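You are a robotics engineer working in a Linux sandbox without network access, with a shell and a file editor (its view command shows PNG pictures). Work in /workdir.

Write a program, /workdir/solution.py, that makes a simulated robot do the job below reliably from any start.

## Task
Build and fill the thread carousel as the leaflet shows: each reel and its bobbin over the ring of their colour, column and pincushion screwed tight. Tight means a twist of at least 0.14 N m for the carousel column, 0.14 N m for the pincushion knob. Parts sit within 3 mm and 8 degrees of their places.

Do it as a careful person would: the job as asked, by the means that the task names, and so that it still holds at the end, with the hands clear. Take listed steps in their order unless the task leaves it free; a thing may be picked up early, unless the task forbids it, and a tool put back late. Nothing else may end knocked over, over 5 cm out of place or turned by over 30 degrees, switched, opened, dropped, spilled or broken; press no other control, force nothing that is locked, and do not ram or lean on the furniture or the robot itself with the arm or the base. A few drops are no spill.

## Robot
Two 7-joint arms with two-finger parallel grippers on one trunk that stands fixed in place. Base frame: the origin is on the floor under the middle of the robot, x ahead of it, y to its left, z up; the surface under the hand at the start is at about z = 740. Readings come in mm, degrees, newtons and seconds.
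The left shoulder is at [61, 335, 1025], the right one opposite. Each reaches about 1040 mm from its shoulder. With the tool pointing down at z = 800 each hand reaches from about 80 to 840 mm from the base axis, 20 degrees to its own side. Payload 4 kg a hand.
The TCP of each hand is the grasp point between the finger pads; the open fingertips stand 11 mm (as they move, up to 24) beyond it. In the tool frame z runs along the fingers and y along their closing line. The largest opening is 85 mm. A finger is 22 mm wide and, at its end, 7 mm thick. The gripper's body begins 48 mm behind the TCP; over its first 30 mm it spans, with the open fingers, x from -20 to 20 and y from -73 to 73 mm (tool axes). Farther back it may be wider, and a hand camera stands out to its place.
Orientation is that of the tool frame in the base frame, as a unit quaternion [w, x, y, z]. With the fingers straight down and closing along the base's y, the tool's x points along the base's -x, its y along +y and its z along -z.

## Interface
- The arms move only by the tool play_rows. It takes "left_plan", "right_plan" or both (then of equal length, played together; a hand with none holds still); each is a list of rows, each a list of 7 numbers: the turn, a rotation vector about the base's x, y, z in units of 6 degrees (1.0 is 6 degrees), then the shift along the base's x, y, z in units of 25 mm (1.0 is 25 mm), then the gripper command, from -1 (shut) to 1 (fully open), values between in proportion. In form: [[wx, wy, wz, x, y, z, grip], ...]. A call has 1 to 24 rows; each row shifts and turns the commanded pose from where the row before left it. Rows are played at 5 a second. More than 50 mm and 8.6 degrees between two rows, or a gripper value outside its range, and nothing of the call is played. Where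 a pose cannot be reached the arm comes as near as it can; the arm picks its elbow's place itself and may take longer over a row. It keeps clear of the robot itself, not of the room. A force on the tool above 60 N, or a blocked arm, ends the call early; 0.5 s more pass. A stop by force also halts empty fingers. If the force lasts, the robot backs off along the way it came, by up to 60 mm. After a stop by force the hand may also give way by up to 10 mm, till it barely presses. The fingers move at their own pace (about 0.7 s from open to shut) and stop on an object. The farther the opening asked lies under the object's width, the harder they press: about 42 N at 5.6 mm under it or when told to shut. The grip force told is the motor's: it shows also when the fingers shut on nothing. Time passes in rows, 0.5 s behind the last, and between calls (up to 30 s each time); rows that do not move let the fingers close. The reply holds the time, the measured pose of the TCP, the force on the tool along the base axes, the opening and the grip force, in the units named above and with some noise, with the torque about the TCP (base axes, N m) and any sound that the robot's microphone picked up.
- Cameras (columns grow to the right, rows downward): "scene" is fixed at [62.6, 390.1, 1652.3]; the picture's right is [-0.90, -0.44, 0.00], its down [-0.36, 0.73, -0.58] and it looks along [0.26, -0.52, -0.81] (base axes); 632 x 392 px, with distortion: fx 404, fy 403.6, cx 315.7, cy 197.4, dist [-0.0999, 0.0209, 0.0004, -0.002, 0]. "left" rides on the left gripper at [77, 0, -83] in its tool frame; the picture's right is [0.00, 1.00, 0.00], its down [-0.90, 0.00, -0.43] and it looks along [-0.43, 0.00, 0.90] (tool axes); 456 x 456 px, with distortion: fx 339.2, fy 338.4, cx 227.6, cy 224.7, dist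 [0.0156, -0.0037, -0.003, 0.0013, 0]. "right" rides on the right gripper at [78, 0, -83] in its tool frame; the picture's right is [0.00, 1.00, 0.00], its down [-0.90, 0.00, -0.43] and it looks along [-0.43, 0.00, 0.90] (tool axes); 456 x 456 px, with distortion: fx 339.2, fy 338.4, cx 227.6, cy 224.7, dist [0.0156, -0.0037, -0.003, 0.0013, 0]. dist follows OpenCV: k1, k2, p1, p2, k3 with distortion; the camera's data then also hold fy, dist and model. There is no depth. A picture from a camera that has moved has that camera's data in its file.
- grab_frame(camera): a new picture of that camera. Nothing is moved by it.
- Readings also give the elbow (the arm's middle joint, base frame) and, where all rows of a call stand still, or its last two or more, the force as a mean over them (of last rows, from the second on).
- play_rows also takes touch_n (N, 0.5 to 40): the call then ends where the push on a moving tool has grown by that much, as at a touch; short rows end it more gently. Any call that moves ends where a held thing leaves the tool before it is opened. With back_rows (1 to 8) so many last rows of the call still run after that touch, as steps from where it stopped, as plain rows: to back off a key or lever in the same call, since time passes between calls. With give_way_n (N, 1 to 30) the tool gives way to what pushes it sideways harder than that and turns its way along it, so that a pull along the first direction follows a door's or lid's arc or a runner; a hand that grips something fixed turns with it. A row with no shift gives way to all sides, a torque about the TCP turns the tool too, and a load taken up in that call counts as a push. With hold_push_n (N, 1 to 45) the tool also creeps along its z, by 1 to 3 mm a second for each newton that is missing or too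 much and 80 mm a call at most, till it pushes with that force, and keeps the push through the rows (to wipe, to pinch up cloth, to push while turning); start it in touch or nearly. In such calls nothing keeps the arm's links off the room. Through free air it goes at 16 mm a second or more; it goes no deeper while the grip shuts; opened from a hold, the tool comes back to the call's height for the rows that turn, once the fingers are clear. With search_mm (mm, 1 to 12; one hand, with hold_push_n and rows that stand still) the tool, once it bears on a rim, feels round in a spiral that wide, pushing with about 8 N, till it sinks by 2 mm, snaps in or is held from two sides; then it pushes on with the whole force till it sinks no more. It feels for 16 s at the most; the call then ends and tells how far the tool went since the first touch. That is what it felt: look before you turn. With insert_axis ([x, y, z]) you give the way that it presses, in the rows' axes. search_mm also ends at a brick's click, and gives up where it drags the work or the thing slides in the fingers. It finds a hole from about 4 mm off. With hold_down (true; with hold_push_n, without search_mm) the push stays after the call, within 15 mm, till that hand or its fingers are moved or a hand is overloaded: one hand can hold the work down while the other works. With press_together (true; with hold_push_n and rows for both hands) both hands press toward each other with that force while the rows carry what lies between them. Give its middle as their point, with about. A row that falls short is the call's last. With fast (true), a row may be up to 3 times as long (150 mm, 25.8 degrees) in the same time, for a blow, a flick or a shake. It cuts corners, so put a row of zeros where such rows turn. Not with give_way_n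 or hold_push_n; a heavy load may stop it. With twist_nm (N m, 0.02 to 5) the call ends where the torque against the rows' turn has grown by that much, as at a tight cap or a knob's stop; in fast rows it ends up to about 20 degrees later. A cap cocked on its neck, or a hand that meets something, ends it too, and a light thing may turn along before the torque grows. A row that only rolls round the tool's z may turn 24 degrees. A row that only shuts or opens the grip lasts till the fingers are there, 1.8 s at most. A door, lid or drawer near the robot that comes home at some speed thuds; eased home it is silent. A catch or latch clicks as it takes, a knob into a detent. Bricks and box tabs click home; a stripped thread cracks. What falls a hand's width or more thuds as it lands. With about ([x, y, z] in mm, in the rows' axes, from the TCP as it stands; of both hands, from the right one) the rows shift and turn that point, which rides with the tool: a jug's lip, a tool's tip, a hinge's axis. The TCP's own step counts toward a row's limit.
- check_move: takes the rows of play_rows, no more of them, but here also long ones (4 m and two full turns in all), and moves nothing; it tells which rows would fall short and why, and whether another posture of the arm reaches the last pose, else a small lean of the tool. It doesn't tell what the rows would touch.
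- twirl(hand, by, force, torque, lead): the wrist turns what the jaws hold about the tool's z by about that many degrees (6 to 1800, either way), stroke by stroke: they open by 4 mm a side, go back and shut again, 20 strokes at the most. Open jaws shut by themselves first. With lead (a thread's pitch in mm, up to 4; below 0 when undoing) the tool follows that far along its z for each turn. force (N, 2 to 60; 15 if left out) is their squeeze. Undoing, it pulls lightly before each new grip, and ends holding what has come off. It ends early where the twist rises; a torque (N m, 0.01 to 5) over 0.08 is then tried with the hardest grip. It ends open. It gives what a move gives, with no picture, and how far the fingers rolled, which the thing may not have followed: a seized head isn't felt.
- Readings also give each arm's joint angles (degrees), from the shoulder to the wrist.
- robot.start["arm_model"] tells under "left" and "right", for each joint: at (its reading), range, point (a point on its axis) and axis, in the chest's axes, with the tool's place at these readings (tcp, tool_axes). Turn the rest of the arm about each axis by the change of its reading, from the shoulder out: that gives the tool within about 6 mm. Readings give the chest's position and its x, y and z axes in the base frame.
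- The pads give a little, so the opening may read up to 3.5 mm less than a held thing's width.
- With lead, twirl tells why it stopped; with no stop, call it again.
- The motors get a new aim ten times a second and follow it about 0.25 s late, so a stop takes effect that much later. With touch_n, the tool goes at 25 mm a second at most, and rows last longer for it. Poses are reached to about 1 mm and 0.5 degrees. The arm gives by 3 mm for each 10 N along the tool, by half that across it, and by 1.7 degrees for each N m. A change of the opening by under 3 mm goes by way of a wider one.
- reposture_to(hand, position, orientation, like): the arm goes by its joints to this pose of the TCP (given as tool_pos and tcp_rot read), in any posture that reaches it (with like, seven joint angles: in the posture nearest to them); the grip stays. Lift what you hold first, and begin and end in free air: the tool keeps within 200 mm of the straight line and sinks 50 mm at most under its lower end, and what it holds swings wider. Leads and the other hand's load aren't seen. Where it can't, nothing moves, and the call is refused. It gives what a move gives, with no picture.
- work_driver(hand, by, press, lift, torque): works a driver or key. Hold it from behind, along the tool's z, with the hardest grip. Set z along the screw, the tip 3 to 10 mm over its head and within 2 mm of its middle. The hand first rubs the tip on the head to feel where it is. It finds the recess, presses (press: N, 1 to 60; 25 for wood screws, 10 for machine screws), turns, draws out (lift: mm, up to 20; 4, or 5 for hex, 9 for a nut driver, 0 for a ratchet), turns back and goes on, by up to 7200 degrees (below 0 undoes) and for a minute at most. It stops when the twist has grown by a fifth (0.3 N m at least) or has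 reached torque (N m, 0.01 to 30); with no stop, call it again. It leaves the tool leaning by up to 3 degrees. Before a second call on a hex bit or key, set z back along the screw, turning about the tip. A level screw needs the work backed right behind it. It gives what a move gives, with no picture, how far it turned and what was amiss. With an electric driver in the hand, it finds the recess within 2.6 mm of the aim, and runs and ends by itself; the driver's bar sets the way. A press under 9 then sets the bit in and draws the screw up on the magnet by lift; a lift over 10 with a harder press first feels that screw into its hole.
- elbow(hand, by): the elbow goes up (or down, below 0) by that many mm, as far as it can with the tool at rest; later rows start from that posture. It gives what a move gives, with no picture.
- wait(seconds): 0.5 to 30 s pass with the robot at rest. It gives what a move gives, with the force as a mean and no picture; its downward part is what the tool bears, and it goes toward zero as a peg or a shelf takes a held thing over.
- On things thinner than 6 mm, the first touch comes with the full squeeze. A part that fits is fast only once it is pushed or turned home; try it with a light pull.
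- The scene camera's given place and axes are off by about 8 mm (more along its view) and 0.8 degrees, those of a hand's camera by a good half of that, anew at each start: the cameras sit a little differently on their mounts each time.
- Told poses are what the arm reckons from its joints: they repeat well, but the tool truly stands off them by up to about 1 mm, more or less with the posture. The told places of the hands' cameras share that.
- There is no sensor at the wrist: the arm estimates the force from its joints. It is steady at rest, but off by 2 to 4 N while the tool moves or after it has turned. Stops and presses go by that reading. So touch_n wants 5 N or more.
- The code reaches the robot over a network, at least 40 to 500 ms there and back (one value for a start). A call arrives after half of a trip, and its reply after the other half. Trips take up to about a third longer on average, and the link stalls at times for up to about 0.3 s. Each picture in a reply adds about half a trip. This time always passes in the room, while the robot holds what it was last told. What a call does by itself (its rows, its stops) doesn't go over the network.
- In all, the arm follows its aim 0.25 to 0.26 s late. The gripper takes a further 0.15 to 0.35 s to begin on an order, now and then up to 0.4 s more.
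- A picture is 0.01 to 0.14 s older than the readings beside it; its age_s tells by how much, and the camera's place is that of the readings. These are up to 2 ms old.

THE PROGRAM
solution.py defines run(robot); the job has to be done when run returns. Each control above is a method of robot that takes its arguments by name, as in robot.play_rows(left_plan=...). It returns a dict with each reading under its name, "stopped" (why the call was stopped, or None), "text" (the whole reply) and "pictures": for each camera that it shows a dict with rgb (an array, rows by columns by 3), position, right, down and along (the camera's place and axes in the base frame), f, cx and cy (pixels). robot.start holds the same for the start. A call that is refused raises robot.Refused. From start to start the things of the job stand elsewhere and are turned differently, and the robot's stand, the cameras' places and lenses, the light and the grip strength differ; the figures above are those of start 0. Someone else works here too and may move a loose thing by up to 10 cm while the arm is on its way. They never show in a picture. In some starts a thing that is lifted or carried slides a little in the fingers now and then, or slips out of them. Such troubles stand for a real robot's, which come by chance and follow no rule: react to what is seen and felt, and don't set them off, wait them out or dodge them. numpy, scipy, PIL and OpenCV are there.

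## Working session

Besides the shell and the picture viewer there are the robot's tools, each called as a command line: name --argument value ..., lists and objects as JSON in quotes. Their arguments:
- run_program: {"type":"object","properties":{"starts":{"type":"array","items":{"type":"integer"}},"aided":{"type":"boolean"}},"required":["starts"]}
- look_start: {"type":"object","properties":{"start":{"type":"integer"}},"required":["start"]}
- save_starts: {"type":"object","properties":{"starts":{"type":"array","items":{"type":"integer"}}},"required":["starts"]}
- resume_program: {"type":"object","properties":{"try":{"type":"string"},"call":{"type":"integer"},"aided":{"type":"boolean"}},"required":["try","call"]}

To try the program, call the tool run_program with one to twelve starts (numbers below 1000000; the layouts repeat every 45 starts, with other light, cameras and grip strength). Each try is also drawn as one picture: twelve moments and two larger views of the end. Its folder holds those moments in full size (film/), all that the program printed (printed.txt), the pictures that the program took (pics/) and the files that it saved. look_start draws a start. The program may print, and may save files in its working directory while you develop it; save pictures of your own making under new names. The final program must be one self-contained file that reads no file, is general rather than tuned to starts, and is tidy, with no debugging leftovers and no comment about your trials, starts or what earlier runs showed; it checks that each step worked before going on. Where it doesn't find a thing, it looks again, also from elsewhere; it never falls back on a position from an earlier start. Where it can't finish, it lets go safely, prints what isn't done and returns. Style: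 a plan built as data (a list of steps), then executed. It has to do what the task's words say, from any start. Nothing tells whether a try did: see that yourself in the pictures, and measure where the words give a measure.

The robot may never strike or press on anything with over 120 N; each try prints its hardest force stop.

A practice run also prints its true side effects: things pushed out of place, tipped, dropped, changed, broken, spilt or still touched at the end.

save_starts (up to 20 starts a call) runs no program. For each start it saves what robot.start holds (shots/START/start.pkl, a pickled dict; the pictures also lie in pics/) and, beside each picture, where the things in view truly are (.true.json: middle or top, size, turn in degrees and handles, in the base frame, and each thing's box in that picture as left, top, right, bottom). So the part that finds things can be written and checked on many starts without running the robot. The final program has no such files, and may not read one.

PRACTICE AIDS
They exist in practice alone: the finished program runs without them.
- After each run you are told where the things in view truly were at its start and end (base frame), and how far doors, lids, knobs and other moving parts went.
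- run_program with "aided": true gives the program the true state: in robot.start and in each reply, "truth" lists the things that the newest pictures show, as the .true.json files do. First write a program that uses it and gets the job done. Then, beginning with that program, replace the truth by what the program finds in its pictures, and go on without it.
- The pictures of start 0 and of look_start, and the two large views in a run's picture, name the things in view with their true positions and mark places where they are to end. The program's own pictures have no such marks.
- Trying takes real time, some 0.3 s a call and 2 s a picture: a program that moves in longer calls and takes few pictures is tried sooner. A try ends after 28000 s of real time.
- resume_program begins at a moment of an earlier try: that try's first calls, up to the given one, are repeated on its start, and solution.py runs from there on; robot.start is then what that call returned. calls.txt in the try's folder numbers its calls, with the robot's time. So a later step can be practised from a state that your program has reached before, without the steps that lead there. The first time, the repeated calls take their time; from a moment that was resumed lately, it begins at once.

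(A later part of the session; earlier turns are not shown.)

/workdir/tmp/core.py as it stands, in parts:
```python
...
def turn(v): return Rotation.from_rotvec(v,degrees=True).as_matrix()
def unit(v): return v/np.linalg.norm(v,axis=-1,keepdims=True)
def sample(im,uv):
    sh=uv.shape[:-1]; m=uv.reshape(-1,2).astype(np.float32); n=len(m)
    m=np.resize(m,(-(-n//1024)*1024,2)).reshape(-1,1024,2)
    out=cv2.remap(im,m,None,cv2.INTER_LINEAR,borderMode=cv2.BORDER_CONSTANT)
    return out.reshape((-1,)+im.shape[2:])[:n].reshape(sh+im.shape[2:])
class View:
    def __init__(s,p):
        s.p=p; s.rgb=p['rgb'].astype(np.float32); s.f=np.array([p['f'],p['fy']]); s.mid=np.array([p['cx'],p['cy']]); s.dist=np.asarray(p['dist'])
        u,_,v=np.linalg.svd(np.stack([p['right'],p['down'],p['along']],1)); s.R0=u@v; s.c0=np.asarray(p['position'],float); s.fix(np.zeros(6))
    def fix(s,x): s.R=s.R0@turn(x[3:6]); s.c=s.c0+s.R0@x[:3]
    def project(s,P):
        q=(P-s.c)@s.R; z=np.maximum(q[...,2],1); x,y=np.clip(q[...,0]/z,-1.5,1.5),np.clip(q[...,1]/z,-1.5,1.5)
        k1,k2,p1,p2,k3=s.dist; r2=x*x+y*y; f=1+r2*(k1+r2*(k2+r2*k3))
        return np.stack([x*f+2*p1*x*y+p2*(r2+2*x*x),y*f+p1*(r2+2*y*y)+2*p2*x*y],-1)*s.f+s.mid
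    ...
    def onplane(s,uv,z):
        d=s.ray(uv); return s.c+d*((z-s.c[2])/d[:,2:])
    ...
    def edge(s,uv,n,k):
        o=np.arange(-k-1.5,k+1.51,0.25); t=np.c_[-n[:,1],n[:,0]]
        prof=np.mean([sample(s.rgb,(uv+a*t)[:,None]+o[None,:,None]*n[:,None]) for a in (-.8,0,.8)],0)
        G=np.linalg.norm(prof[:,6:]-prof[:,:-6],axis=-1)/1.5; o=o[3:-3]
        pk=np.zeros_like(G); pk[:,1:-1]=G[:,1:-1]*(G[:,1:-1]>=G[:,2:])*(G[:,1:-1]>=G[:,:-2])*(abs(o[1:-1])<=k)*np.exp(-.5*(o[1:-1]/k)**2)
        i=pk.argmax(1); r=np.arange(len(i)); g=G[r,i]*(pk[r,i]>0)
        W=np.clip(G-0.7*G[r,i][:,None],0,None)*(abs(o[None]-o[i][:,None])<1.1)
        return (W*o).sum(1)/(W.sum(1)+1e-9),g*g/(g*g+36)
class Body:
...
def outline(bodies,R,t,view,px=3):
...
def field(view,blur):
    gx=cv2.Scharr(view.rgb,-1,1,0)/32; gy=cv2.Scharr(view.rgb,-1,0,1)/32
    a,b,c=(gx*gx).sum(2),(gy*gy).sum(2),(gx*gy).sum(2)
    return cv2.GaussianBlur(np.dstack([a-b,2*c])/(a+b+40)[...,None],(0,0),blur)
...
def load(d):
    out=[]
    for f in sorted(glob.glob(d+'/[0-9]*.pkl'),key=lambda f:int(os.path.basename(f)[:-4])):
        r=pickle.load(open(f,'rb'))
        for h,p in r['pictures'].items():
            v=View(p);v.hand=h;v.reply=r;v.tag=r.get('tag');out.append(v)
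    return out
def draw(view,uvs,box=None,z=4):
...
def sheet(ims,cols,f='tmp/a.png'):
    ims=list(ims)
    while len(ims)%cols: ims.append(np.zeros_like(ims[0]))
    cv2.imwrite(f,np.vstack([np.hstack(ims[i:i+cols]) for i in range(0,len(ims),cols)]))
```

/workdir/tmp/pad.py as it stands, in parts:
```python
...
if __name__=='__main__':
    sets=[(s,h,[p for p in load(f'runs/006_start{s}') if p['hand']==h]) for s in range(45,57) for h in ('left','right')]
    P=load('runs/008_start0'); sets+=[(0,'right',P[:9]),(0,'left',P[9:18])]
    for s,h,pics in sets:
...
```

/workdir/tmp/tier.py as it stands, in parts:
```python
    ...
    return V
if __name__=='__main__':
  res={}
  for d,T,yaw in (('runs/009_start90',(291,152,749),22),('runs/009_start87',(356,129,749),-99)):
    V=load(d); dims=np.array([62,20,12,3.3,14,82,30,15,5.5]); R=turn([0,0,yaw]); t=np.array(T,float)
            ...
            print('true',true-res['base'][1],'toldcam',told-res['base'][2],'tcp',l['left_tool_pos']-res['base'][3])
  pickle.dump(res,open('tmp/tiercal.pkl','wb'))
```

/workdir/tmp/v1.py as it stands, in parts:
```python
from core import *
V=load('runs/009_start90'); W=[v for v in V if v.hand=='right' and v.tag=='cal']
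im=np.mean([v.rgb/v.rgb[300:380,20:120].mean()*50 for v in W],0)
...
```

View /workdir/tmp/a.png

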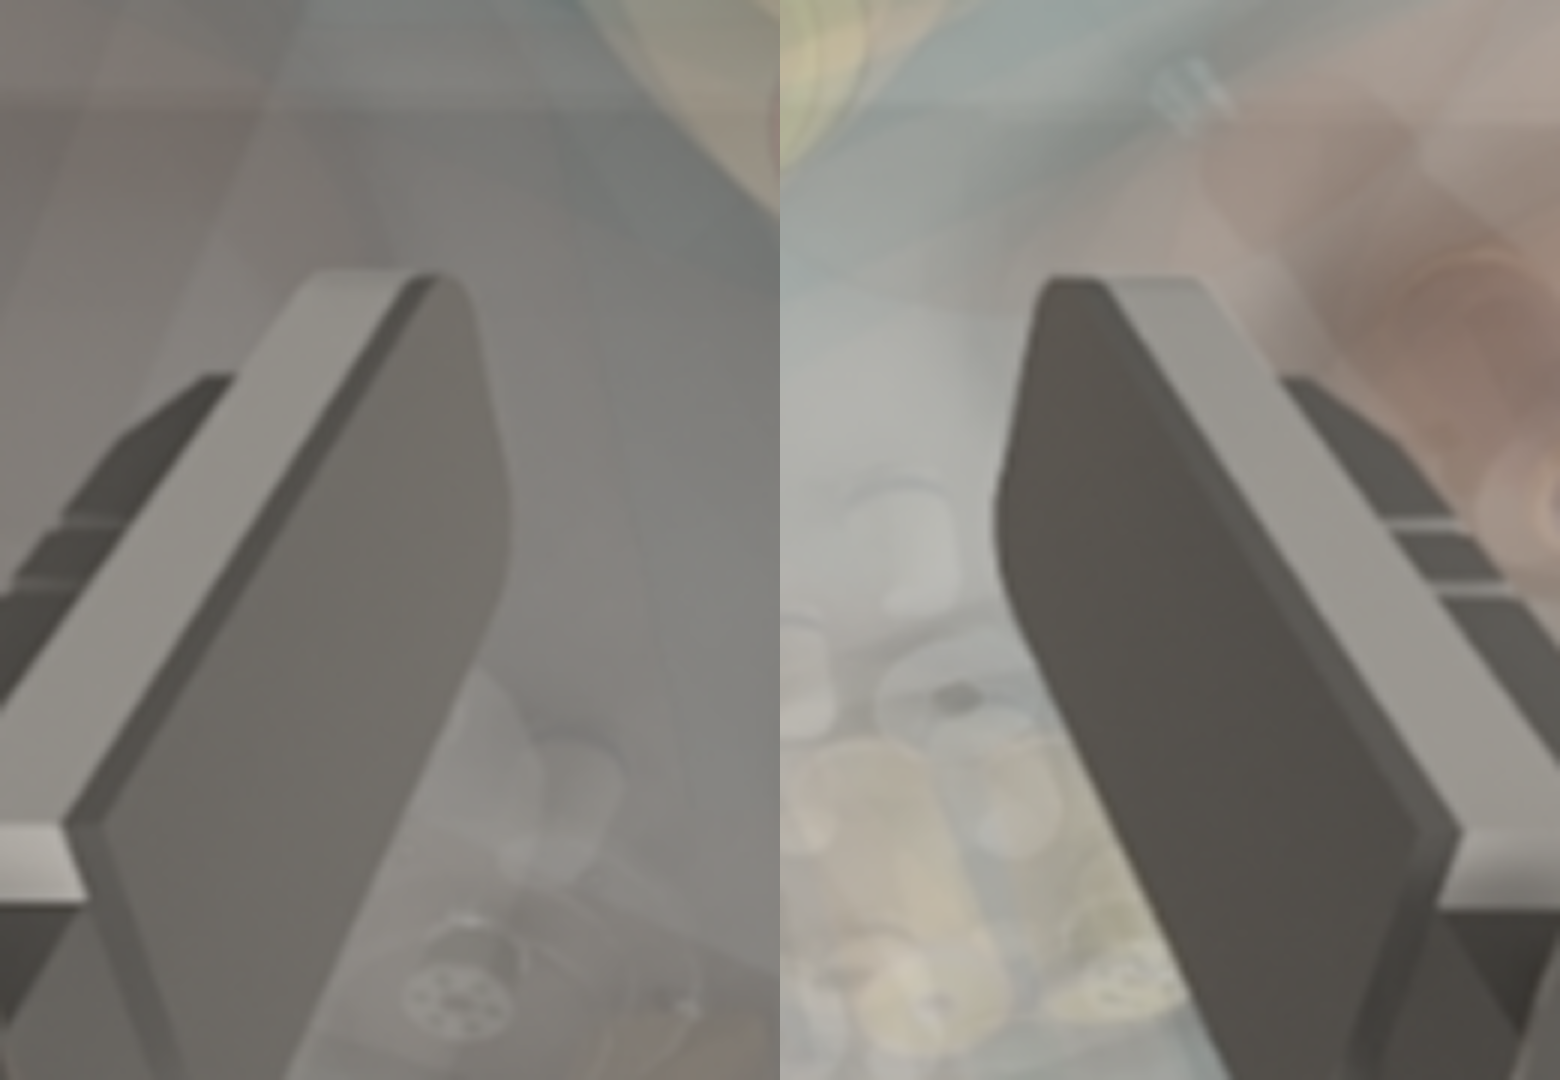

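```bash
cd /workdir; cat > tmp/pad2.py <<'E'
from core import *
C0=np.array([77.2,0,-83.2]); A0=np.array([[0,1,0],[-0.9028,0,-0.4300],[-0.4300,0,0.9028]]).T
def toolview(v):
    p=dict(v.p); p['position']=C0; p['right'],p['down'],p['along']=A0.T; return View(p)
def lines(g):
    yi,ys,yo,zt,ze,zb,xh,xf=g; L=[]
    for s in (1,-1):
        L+=[((11,s*yo,-1),(11,s*yo,zb+2)),((11,s*ys,6),(11,s*ys,zb+2)),((xf,s*yi,5),(xf,s*yi,zb+6)),((6,s*yi,zt),(-6,s*yi,zt)),((11,s*(ys+.5),ze),(11,s*(yo-1),ze)),((xh,s*(ys+1),zb),(xh,s*(yo-1),zb)),((10,s*ys,zb),(xh+1,s*ys,zb))]
    return np.array(L,float)
N=[14,16,14,8,4,5,3]*2
def pts(v,x,g):
    L=lines(g); P=np.concatenate([np.linspace(a,b,n) for (a,b),n in zip(L,N)]); T=np.repeat(L[:,1]-L[:,0],N,0)
    v.fix(x); uv=v.project(P); d=unit(v.project(P+.001*T)-uv); return uv,np.c_[-d[:,1],d[:,0]]
def measure(V,uv,n,k):
    o=np.arange(-k-1.5,k+1.51,0.25); t=np.c_[-n[:,1],n[:,0]]; G=0
    for v in V:
        prof=np.mean([sample(v.rgb,(uv+a*t)[:,None]+o[None,:,None]*n[:,None]) for a in (-1,0,1)],0)
        d=np.linalg.norm(prof[:,6:]-prof[:,:-6],axis=-1)/1.5; G=G+d/np.maximum(d.max(1,keepdims=True),12)
    G=G/len(V); o=o[3:-3]; i=G[:,1:-1].argmax(1)+1; r=np.arange(len(i))
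    W=np.clip(G-0.7*G[r,i][:,None],0,None)*(abs(o[None]-o[i][:,None])<1.3)
    return (W*o).sum(1)/(W.sum(1)+1e-9),G[r,i]*(G[r,i]>=G[r,i-1])*(G[r,i]>=G[r,i+1])
def calib(V,g):
    t=toolview(V[0]); J=np.mean([field(v,1.0) for v in V],0); best=(-1,)
    S=np.stack(np.meshgrid(np.arange(-48,49,1.5),np.arange(-48,49,1.5)),-1).reshape(-1,1,2)
    for dz in np.arange(-14,14.1,1.5):
      for dx in (-6,0,6):
        x=np.array([dx,0,dz,0,0,0.]); uv,n=pts(t,x,g); uv,n=uv[::2],n[::2]
        sc=(sample(J,uv+S)*np.c_[n[:,0]**2-n[:,1]**2,2*n[:,0]*n[:,1]]).sum((1,2))/len(uv)
        k=sc.argmax()
        if sc[k]>best[0]: best=(sc[k],x,S[k,0])
    sc,x,s=best; tg=pts(t,x,g)[0]+s
    x=least_squares(lambda x:np.r_[(pts(t,x,g)[0]-tg).ravel(),x[3:]*30],x).x
    for k in (4,3,2,2):
        uv,n=pts(t,x,g); d,w=measure(V,uv,n,k); tg=uv+d[:,None]*n
        x=least_squares(lambda x:np.r_[w*((pts(t,x,g)[0]-tg)*n).sum(1),x[3:]*(3 if k>2 else 1)],x,loss='cauchy',f_scale=.15*k).x
    return x,sc,(t,tg,n,w)
G=np.array([42.65,43.9,50.1,11,9.3,-26.5,5,-11])
if __name__=='__main__':
    tc=pickle.load(open('tmp/tiercal.pkl','rb')); sets=[]
    for d in ('runs/009_start90','runs/009_start87'):
        V=load(d)
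        for h in ('right','left'): sets.append((d,h,[v for v in V if v.hand==h and v.tag=='cal']))
    for d in [f'runs/006_start{s}' for s in range(45,53)]:
        V=load(d)
        for h in ('right','left'): sets.append((d,h,[v for v in V if v.hand==h]))
    g=G.copy()
    for it in range(2):
        R=[calib(V,g) for d,h,V in sets]; free=[1,2,4,5,6]
        def f(y):
            gg=g.copy(); gg[free]+=y[:5]; r=[]
            for i,(x,sc,(t,tg,n,w)) in enumerate(R):
                xx=x+y[5+6*i:11+6*i]; r+=[w*((pts(t,xx,gg)[0]-tg)*n).sum(1),xx[3:]*.5]
            return np.concatenate(r)
        y=least_squares(f,np.zeros(5+6*len(R)),loss='cauchy',f_scale=.4,max_nfev=8).x; g[free]+=y[:5]; print(g)
    for (d,h,V) in sets:
        x,sc,(t,tg,n,w)=calib(V,g); r=((pts(t,x,g)[0]-tg)*n).sum(1)
        print(d[-7:],h[0],round(sc,2),x,np.array([np.median(a) for a in np.split(r,np.cumsum(N)[:-1])]).round(1))
        if (d,h) in tc:
            t.fix(x); a=t.project(np.array([[0,0,20.],[0,0,80]]));  t.fix(tc[d,h]); b=t.project(np.array([[0,0,20.],[0,0,80]])); print('   tier',tc[d,h],'px diff',(a-b).ravel())
E
time python3 tmp/pad2.py
```

```text
[ 42.65  44.13  49.36  11.     7.93 -26.54   5.86 -11.  ]
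[ 42.65  44.16  49.25  11.     7.65 -26.5    5.51 -11.  ]
start90 r 0.6 [-0.38  1.68  5.24 -0.1  -0.2  -0.01] [ 0.  -0.1  0.1  0.  -0.1  2.7 -0.1 -0.1  0.  -0.   0.  -0.  -2.7 -0.1]
   tier [-0.05  0.9   5.71 -0.19 -0.23  0.13] px diff [ 0.56 -1.87  0.46 -0.95]
start90 l 0.62 [ 0.12 -0.67  0.84  0.3   0.54 -0.03] [-0.   0.1 -0.  -0.1 -0.1  2.4  0.   0.  -0.1  0.   0.   0.2 -2.5  0.1]
   tier [ 0.39 -1.    0.73  0.29  0.49 -0.04] px diff [ 0.46 -0.77  0.23 -0.56]
start87 r 0.54 [-3.35 -2.45  0.62  0.56 -0.4  -0.48] [ 0.  -0.1  0.1  0.1  0.   2.7 -0.1 -0.2  0.1 -0.  -0.  -0.1 -2.6 -0. ]
   tier [-3.51 -3.75  0.69  0.3  -0.35 -0.35] px diff [-0.27 -1.92  0.01 -0.9 ]
start87 l 0.56 [ 1.22  0.57 11.14 -0.42 -0.21 -0.25] [-0.  -0.  -0.   0.   0.1  0.9  0.1  0.  -0.   0.1 -0.1 -0.2  0.  -0. ]
   tier [ 0.09  0.17  9.7  -0.51 -0.01 -0.22] px diff [-2.18  0.25 -1.09 -0.31]
start45 r 0.6 [-5.03 -1.43 -4.4  -0.08 -0.03  0.22] [ 0.  -0.1  0.   0.1  0.2  2.7  0.  -0.   0.1 -0.  -0.1 -0.  -2.7  0. ]
start45 l 0.56 [-1.46 -1.39  0.68 -0.23 -0.05 -0.  ] [-0.   0.  -0.   0.   0.1 -0.4  0.   0.  -0.  -0.  -0.   0.   0.5 -0. ]
start46 r 0.65 [ 0.72  0.59  5.55 -0.49 -0.09  0.07] [ 0.  -0.  -0.   0.   0.   0.2  0.1  0.  -0.   0.  -0.  -0.1  1.4 -0. ]
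start46 l 0.56 [ 2.4  -0.18 -6.3  -0.33 -0.43  0.28] [-0.   0.1 -0.   0.   0.1  2.7  0.   0.1 -0.1  0.   0.   0.   0.2 -0. ]
start47 r 0.5 [-2.22  2.22 -4.12 -0.17  0.65  0.44] [-0.   0.  -0.  -0.1 -0.  -0.1  0.1  0.  -0.   0.   0.   0.1 -1.4 -0. ]
start47 l 0.58 [-0.94  0.6   4.99  0.22  0.45 -0.43] [ 0.   0.  -0.1  0.   0.   1.   0.   0.1 -0.  -0.1 -0.1 -0.1 -0.4  0. ]
start48 r 0.49 [ 5.28 -2.07  6.42 -0.63 -0.19  0.33] [-0.1  0.1 -0.1 -0.   0.1 -0.5  0.3  0.1 -0.1  0.   0.1  0.   0.  -0.1]
start48 l 0.56 [ 5.77 -1.32 -0.21  0.09 -0.45 -0.33] [-0.   0.  -0.   0.   0.2 -0.1  0.1  0.  -0.  -0.   0.1  0.3  1.4  0.2]
start49 r 0.55 [ 2.54 -2.5  -3.7  -0.09  0.34 -0.91] [-0.   0.1 -0.1 -0.   0.1  2.3  0.2  0.  -0.1  0.   0.1  0.   0.3  0. ]
start49 l 0.54 [-2.94  0.23 -9.89  0.18  0.51  0.05] [ 0.1 -0.1  0.1  0.1 -0.2  2.7 -0.2 -0.1  0.1 -0.1 -0.1  0.  -1.3  0.2]
start50 r 0.54 [-3.16  4.05  2.54  0.08 -0.07 -0.23] [ 0.1 -0.2  0.2  0.1 -0.2  2.6 -0.2 -0.1  0.1 -0.  -0.1 -0.   0.7  0.1]
start50 l 0.54 [ 0.91  0.11  6.63 -0.63  0.46 -0.13] [-0.   0.  -0.1 -0.   0.1  2.1  0.2  0.  -0.   0.  -0.  -0.1 -0.1 -0.1]
start51 r 0.51 [ 0.84 -3.76  3.08 -0.59 -0.09 -0.59] [ 0.  -0.  -0.1  0.   0.2  2.7  0.1  0.  -0.   0.   0.  -0.  -0.6  0. ]
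start51 l 0.48 [-3.35  4.76 -4.78  0.08  0.08  0.36] [ 0.  -0.  -0.   0.  -0.1  0.1 -0.1  0.  -0.  -0.1 -0.   0.2 -2.3  0.2]
start52 r 0.48 [ 1.61  3.76  7.49  0.05 -0.24 -0.53] [-0.   0.  -0.  -0.1 -0.3  1.9  0.1  0.  -0.1  0.   0.1  0.2  0.5  0. ]
start52 l 0.5 [ 0.5  -6.22  3.53 -0.16  0.45 -0.01] [ 0.1 -0.3  0.1  0.   0.6  2.5  0.4 -0.1  0.1 -0.1 -0.2 -0.4 -2.7  0.3]
real	0m52.393s
user	0m47.102s
sys	0m3.403s
```

```bash
cd /workdir; python3 - <<'E'
import re
s=open('tmp/pad2.py').read()
s=s.replace("((xh,s*(ys+1),zb),(xh,s*(yo-1),zb)),","((11,s*(ys+.7),zb),(11,s*(yo-.7),zb)),").replace("G=np.array([42.65,43.9,50.1,11,9.3,-26.5,5,-11])","G=np.array([42.65,44.16,49.25,11,7.65,-26.5,5.5,-11])")
open('tmp/pad2.py','w').write(s)
E
cat > tmp/v2.py <<'E'
from core import *
import pad2
V=load('runs/008_start0'); X={}
for h in ('right','left'):
    W=[v for v in V[:34] if v.hand==h]; X[h],sc,(t,tg,n,w)=pad2.calib(W,pad2.G); print(h,X[h],sc); r=((pad2.pts(t,X[h],pad2.G)[0]-tg)*n).sum(1); print(np.array([np.median(a) for a in np.split(r,np.cumsum(pad2.N)[:-1])]).round(1))
pickle.dump(X,open('tmp/x0.pkl','wb'))
for v in V: v.fix(X[v.hand])
def side(v,p,w,h,k):
    p=np.array(p,float); d=unit((v.c-p)*[1,1,0]); r=np.array([-d[1],d[0],0])
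    u,z=np.meshgrid(np.arange(-w*k,w*k)/k,np.arange(h*k,-10*k,-1)/k)
    im=sample(v.rgb,v.project(p+u[...,None]*r+z[...,None]*[0,0,1]))
    im=(np.clip(im/255,0,1)**.7*255).astype(np.uint8)[:,:,::-1].copy()
    for zz in range(0,h,10): cv2.line(im,(0,(h-zz)*k),(25,(h-zz)*k),(0,255,255)); cv2.putText(im,str(zz),(26,(h-zz)*k+4),0,.4,(0,255,255))
    for uu in range(-w//10*10,w,10): cv2.line(im,((uu+w)*k,0),((uu+w)*k,15),(0,255,255))
    print(v.tag,'elev',np.degrees(np.arctan2(v.c[2]-p[2],np.linalg.norm((v.c-p)[:2]))))
    return im
ims=[side(V[25],(404,-57,740),80,80,6)]
a=np.hstack([side(V[33],(478,160,749),25,160,6),np.vstack([ims[0],cv2.resize(np.hstack([side(V[27],(555,-145,740),40,70,6),side(V[19],(327,-501,740),40,70,6)]),(960,480))])])
cv2.imwrite('tmp/a.png',a)
E
python3 tmp/v2.py
```

```text
right [-2.72  6.03 -7.44 -0.34  0.05  0.18] 0.5038827711078638
[ 0.   0.1 -0.  -0.1 -0.2  0.  -0.   0.  -0.1  0.   0.1  0.2  0.  -0. ]
left [-3.52  0.5  -3.05 -0.42  0.07  0.09] 0.5226048025813709
[-0.1  0.1 -0.  -0.1 -0.2  0.   0.1  0.1 -0.1  0.   0.   0.1 -0.  -0. ]
foot elev 34.622343491579066
column elev 35.763954031139185
knob elev 38.535694815494374
reel elev 38.70129862011062
```

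View /workdir/tmp/a.png

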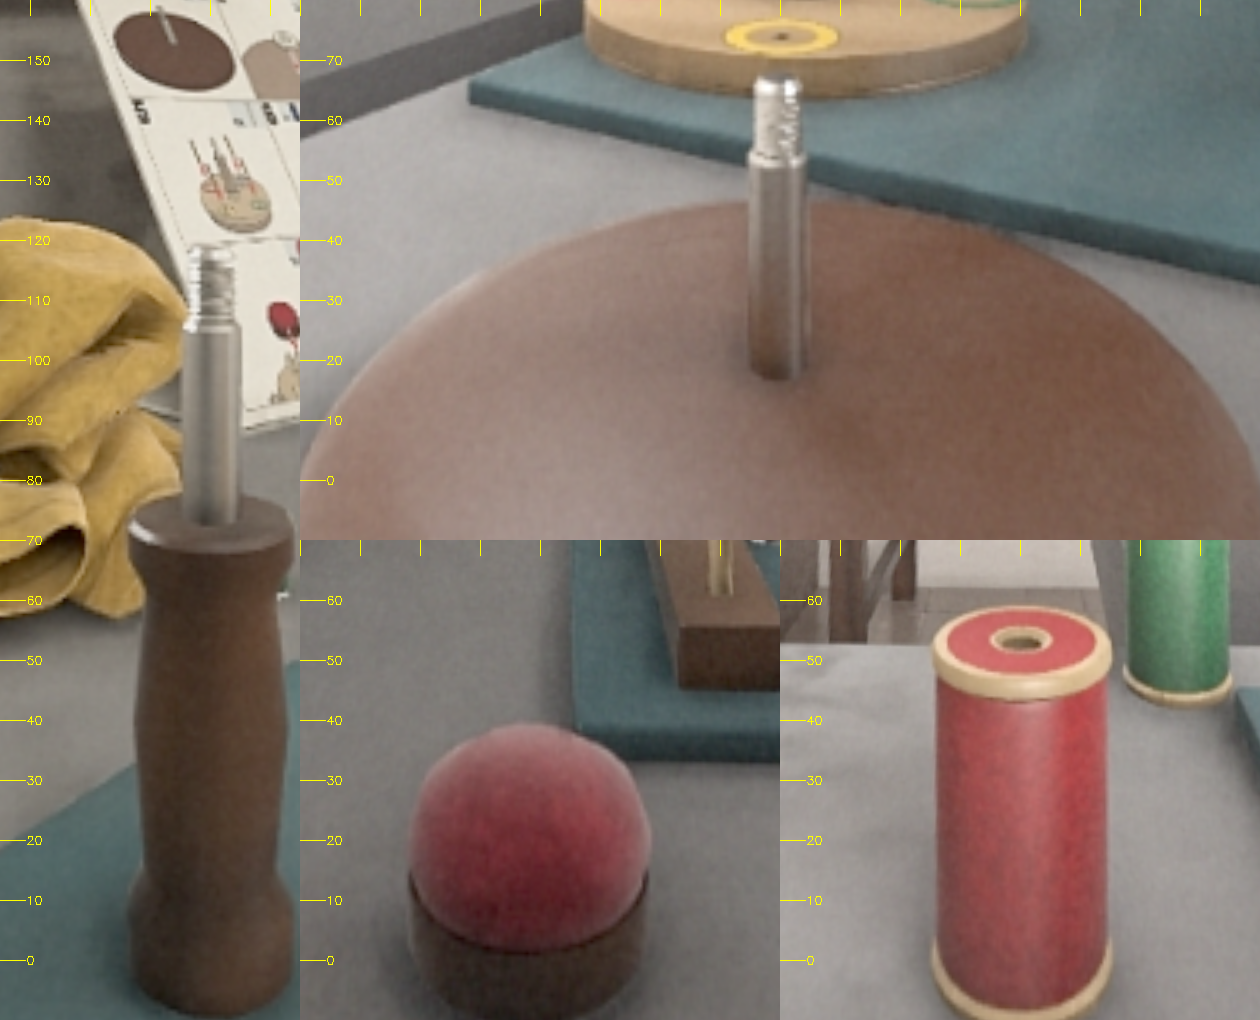

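```bash
cd /workdir; cat > tmp/prof.py <<'E'
from core import *
import sys
V=load('runs/008_start0'); X=pickle.load(open('tmp/x0.pkl','rb'))
for v in V: v.fix(X[v.hand])
def pol(r,a): return (r*np.cos(np.radians(a)),r*np.sin(np.radians(a)))
PR={
'foot':([[(0,0,'d'),(75,0,'d'),(75,10,'d'),(66,15,'d'),(40,18,'d'),(5,19,'s'),(5,54,'s'),(4,55,'s'),(4,67,'s'),(3,68,'s'),(0,68,'s')]],[(0,0)],(404,-57,740),[24,25]),
'column':([[(0,0,'d'),(13.5,0,'d'),(13.5,9,'d'),(11.2,15,'d'),(12.6,39,'d'),(11.2,62,'d'),(13.7,68,'d'),(13.7,73,'d'),(5,73,'s'),(5,106,'s'),(4,107,'s'),(4,118,'s'),(3,119,'s'),(0,119,'s')]],[(0,0)],(478,160,749),[30,31,32,33]),
'knob':([[(0,0,'d'),(20,0,'d'),(20,16,'r'),(20,20,'r'),(17.5,27,'r'),(12,32.5,'r'),(6,35,'r'),(0,35.5,'r')]],[(0,0)],(555,-145,740),[26,27]),
'reel':([[(0,0,'w'),(15,0,'w'),(15,3,'c'),(14.3,3,'c'),(14.3,51,'w'),(15,51,'w'),(15,54,'w'),(12.5,54,'c'),(5.3,54,'w'),(3.8,54,'k'),(3.8,40,'k'),(0,40,'k')]],[(0,0)],(327,-501,740),[18,19]),
'bobbin':([[(0,0,'s'),(10.2,0,'s'),(10.2,1,'c'),(9.5,1,'c'),(9.5,10.5,'s'),(10.2,10.5,'s'),(10.2,11.5,'s'),(3.3,11.5,'k'),(3.3,1,'k'),(0,1,'k')]],[(0,0)],(474,-373,749),[20,21]),
'washer':([[(0,0,'w'),(16,0,'w'),(16,5,'w'),(5.5,5,'k'),(5.5,.5,'k'),(0,.5,'k')]],[(0,0)],(245,-86,740),[22,23,24]),
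'thimble':([[(0,0,'w'),(10,0,'w'),(10,3,'b'),(9.8,6.5,'w'),(8.2,21,'w'),(6,25,'x'),(0,25,'x')]],[(0,0)],None,[22,23]),
'large':([[(0,0,'w'),(82,0,'w'),(82,14,'w'),(15,14,'w'),(15,30,'w'),(5.5,30,'k'),(5.5,1,'k'),(0,1,'k')]]+[[(0,13,'w'),(19.4,13,'w'),(19.4,14.1,'c'),(12,14.1,'w'),(3.3,14.1,'k'),(3.3,13.5,'k'),(0,13.5,'k')]]*4,[(0,0)]+[pol(62,22+90*k) for k in range(4)],(291,152,749),[28,29]),
'small':([[(0,0,'w'),(44,0,'w'),(44,8,'w'),(13,8,'w'),(13,32,'w'),(5.5,32,'k'),(5.5,1,'k'),(0,1,'k')]]+[[(0,7,'w'),(6.5,7,'w'),(6.5,8,'x'),(6.5,22,'x'),(4.5,24,'w'),(0,24,'w')]]*3,[(0,0)]+[pol(31,169+120*k) for k in range(3)],(523,255,749),[30,31,32]),
'peg':([[(0,14,'w'),(3,14,'w'),(3,82,'w'),(2,84,'x'),(0,84,'x')]],[(0,0)],(509,-413,749),[20,21]),
}
ims=[]
for name in sys.argv[1:]:
    profs,ats,t,vi=PR[name]; R=np.eye(3); W=[V[i] for i in vi]
    if name=='thimble': t=V[22].onplane([382,163],752)[0]-[0,0,12]
    t=np.array(t,float)
    if name=='small':
        d=np.array([np.cos(np.radians(50)),np.sin(np.radians(50)),0]); R=turn(np.cross([0,0,1],d)*12); t=np.array([523,255,765.])-R@[0,0,16]
    profs=[[list(p) for p in pr] for pr in profs]
    for it,k in enumerate((7,6,4,3,2.5,2,2,2)):
        B=[Body(p,a) for p,a in zip(profs,ats)]; obs=[]
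        for v in W:
            P,uv,n,I=outline(B,R,t,v,2)
            if len(P)==0: continue
            d,w=v.edge(uv,n,k); obs.append((v,P,uv+d[:,None]*n,n,w,I))
        n0=len(profs[0]); n1=len(profs[1]) if len(profs)>1 else 0
        def f(y):
            r=[]; D=y[7:].reshape(-1,2)
            for v,P,tg,n,w,I in obs:
                b=I//100; i=(I%100)//2+np.where(b>0,n0,0); dd=np.where((I%2==1)[:,None],(D[i]+D[np.minimum(i+1,len(D)-1)])/2,D[i])
                A=np.array([np.r_[a,0] for a in ats])[b]
                Q=P+unit((P-A)*[1,1,0])*dd[:,:1]+dd[:,1:]*[0,0,1]+A*y[6]/100
                r.append(w*((v.project(Q@(turn(y[3:6])@R).T+t+y[:3])-tg)*n).sum(1))
            return np.r_[np.concatenate(r),y[7:]*(.6 if it>2 else 10),y[3:5]*(0.01 if name=='small' else 5),y[5:7]*.05,y[2]*(.01 if name=='small' else .8),D[1,1]*10]
        y=least_squares(f,np.zeros(7+2*(n0+n1)),loss='cauchy',f_scale=.25*k,max_nfev=15).x
        t=t+y[:3]; R=turn(y[3:6])@R; D=y[7:].reshape(-1,2); ats=[np.array(a)*(1+y[6]/100) for a in ats]
        for b,pr in enumerate(profs):
            for i,p in enumerate(pr):
                j=i+(n0 if b else 0)
                if p[0]>0: p[0]+=D[j,0]; p[1]+=D[j,1]
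    print(name,t,R[:,2],np.linalg.norm(ats[-1]).round(2)); 
    for pr in profs[:2]: print('   ',[(round(float(p[0]),1),round(float(p[1]),1),p[2]) for p in pr])
    B=[Body(p,a) for p,a in zip(profs,ats)]
    for v in W[-2:] if name!='small' else W[:2]: ims.append(draw(v,[outline(B,R,t,v,3)[1]],z=440))
sheet(ims,4)
E
python3 tmp/prof.py foot column knob reel bobbin washer thimble large small peg
```

```text
foot [404.27 -56.7  738.45] [-0.02 -0.01  1.  ] 0.0
    [(0.0, 0.0, 'd'), (74.1, -0.0, 'd'), (75.2, 13.3, 'd'), (64.9, 19.8, 'd'), (40.0, 18.0, 'd'), (4.8, 20.9, 's'), (2.1, 49.5, 's'), (4.0, 54.2, 's'), (2.8, 66.6, 's'), (2.8, 68.7, 's'), (0.0, 68.0, 's')]
column [471.78 158.96 750.02] [ 0.07 -0.01  1.  ] 0.0
    [(0.0, 0.0, 'd'), (11.0, 0.1, 'd'), (14.0, 7.7, 'd'), (11.6, 16.2, 'd'), (16.9, 40.8, 'd'), (14.1, 63.1, 'd'), (12.7, 69.3, 'd'), (12.5, 73.7, 'd'), (3.5, 72.8, 's'), (4.1, 104.6, 's'), (4.6, 107.4, 's'), (5.1, 114.4, 's'), (3.2, 119.2, 's'), (0.0, 119.0, 's')]
knob [ 557.15 -149.8   737.44] [-0.    0.15  0.99] 0.0
    [(0.0, 0.0, 'd'), (18.1, -0.1, 'd'), (20.2, 21.8, 'r'), (20.5, 22.0, 'r'), (18.0, 29.3, 'r'), (12.9, 33.5, 'r'), (6.0, 35.0, 'r'), (0.0, 35.5, 'r')]
reel [ 328.83 -500.64  739.46] [-0.04 -0.    1.  ] 0.0
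    [(0.0, 0.0, 'w'), (13.4, 4.3, 'w'), (13.9, 4.9, 'c'), (13.6, 4.6, 'c'), (14.7, 50.7, 'w'), (14.8, 50.8, 'w'), (14.6, 54.4, 'w'), (12.6, 54.1, 'c'), (5.2, 54.2, 'w'), (3.4, 53.1, 'k'), (2.3, 39.2, 'k'), (0.0, 40.0, 'k')]
bobbin [ 474.39 -372.7   747.32] [-0. -0.  1.] 0.0
    [(0.0, 0.0, 's'), (9.5, 0.1, 's'), (9.7, 0.3, 'c'), (9.7, 0.3, 'c'), (10.0, 11.1, 's'), (10.0, 11.6, 's'), (10.1, 11.8, 's'), (3.2, 11.5, 'k'), (3.4, 0.1, 'k'), (0.0, 1.0, 'k')]
washer [245.33 -85.88 738.99] [-0. -0.  1.] 0.0
    [(0.0, 0.0, 'w'), (16.0, 4.8, 'w'), (16.1, 4.9, 'w'), (5.2, 4.9, 'k'), (5.9, -0.1, 'k'), (0.0, 0.5, 'k')]
thimble [ 257.6  -148.35  740.31] [ 0. -0.  1.] 0.0
    [(0.0, 0.0, 'w'), (7.5, 0.0, 'w'), (9.7, 5.3, 'b'), (9.8, 5.4, 'w'), (8.5, 19.7, 'w'), (6.7, 23.1, 'x'), (0.0, 25.0, 'x')]
large [290.49 153.11 749.93] [-0.   -0.01  1.  ] 62.17
    [(0.0, 0.0, 'w'), (81.2, 1.2, 'w'), (82.1, 13.2, 'w'), (16.0, 14.2, 'w'), (15.9, 27.6, 'w'), (5.4, 29.0, 'k'), (4.8, 0.8, 'k'), (0.0, 1.0, 'k')]
    [(0.0, 13.0, 'w'), (19.3, 13.4, 'w'), (19.3, 13.5, 'c'), (11.9, 13.4, 'w'), (3.1, 13.2, 'k'), (3.1, 13.2, 'k'), (0.0, 13.5, 'k')]
small [518.77 256.02 749.17] [0.2  0.01 0.98] 29.38
    [(0.0, 0.0, 'w'), (43.5, 1.2, 'w'), (44.0, 8.3, 'w'), (12.6, 10.3, 'w'), (13.1, 31.3, 'w'), (5.2, 31.9, 'k'), (9.2, 1.0, 'k'), (0.0, 1.0, 'k')]
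    [(0.0, 7.0, 'w'), (6.5, 7.0, 'w'), (7.4, 8.7, 'x'), (6.4, 21.3, 'x'), (4.6, 24.0, 'w'), (0.0, 24.0, 'w')]
peg [ 509.89 -412.76  747.68] [0.11 0.01 0.99] 0.0
    [(0.0, 14.0, 'w'), (2.9, 14.1, 'w'), (3.2, 72.7, 'w'), (3.2, 72.7, 'x'), (0.0, 84.0, 'x')]
```

View /workdir/tmp/a.png

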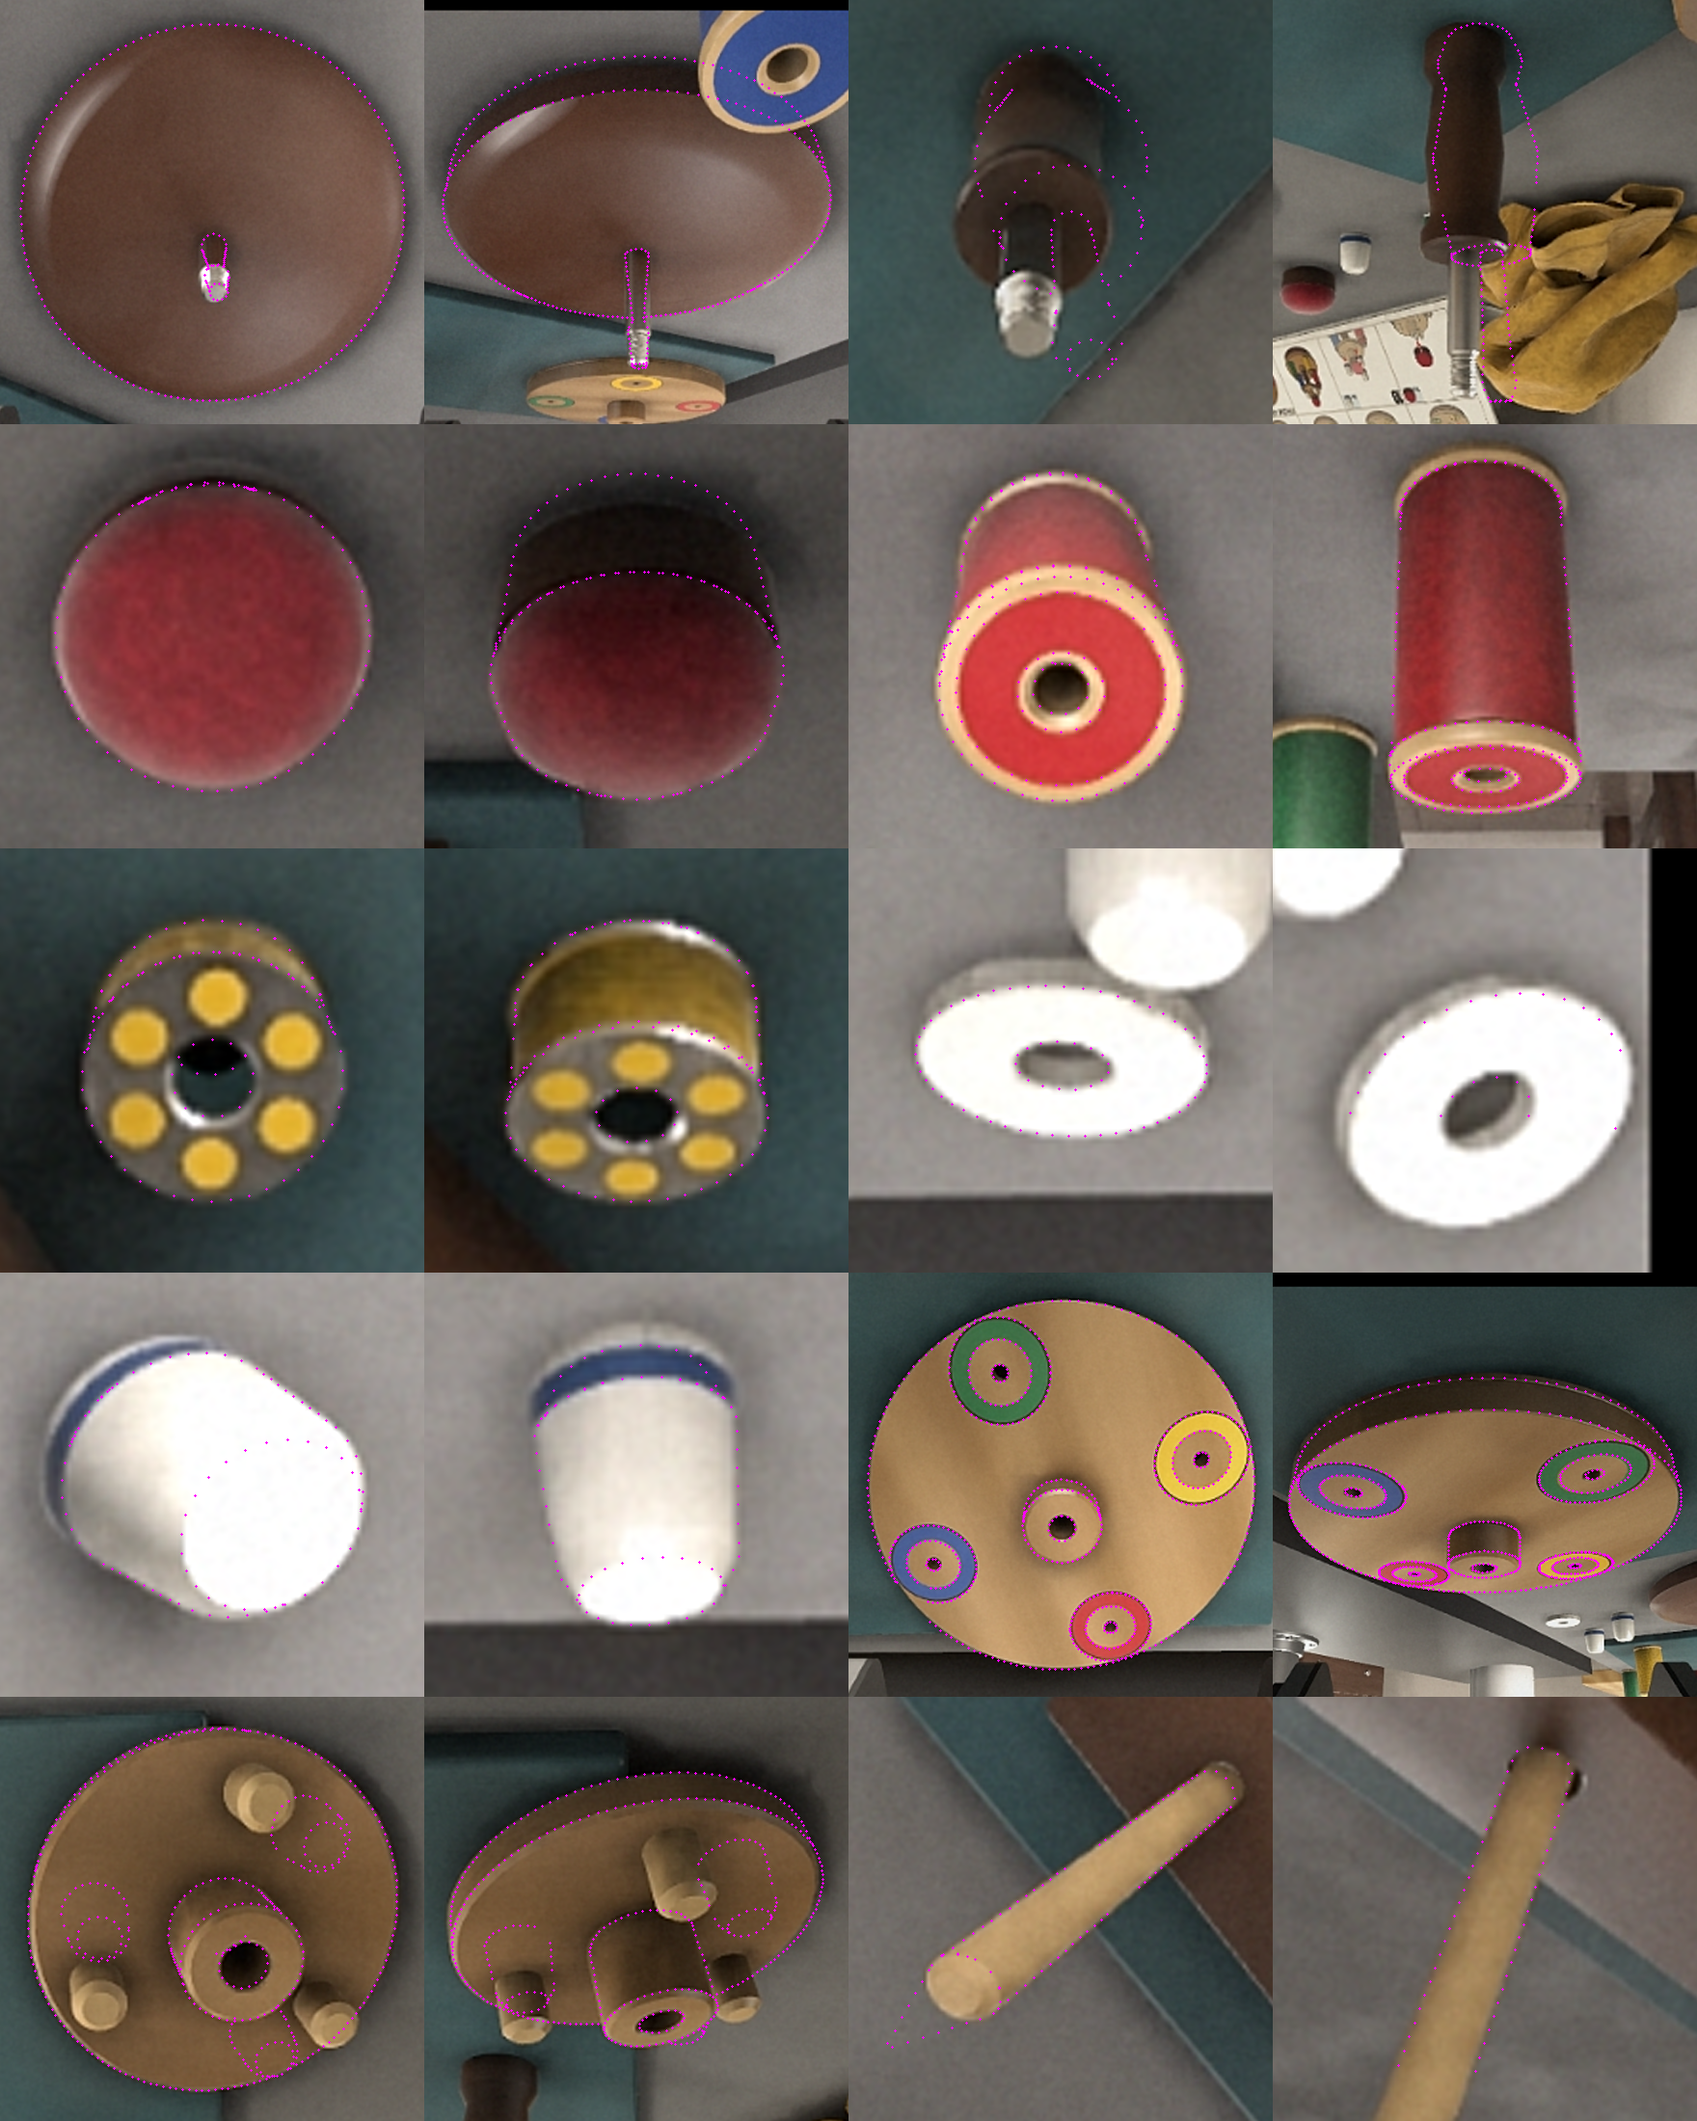

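```bash
cd /workdir; cat tmp/e2.py; ls runs/006_start47/pics | tr '\n' ' '; python3 - <<'E'
import sys; sys.path.insert(0,'tmp')
from core import *
ims=[]
for s,ii in ((47,(1,4,7,10)),(49,(1,4,7,10)),(52,(1,4,7,10)),(55,(1,4,7,10))):
    V=load(f'runs/006_start{s}')
    ims+=[V[i].p['rgb'][:,:,::-1] for i in ii]
sheet(ims,4)
E
```

```text
def run(robot):
    b=B(robot)
    t=time.time()
    for x,k in [(310,0),(490,0),(660,0),(660,1),(490,1),(310,1)]:
        r=b.both([x,(150,430)[k],1010],[x,(-400,-130)[k],1010],DOWN,DOWN)
        print(r['stopped'],r['left_tool_pos'],r['right_tool_pos'],r['left_joint angles'],r['right_joint angles'],r['left_elbow'],r['right_elbow'])
        b.grab('left');b.grab('right')
    print(time.time()-t)
000_left.json 000_left.png 000_right.json 000_right.png 000_scene.json 000_scene.png 002_left.json 002_left.png 003_right.json 003_right.png 006_left.json 006_left.png 007_right.json 007_right.png 009_left.json 009_left.png 010_right.json 010_right.png 013_left.json 013_left.png 014_right.json 014_right.png 016_left.json 016_left.png 017_right.json 017_right.png 020_left.json 020_left.png 021_right.json 021_right.png 
```

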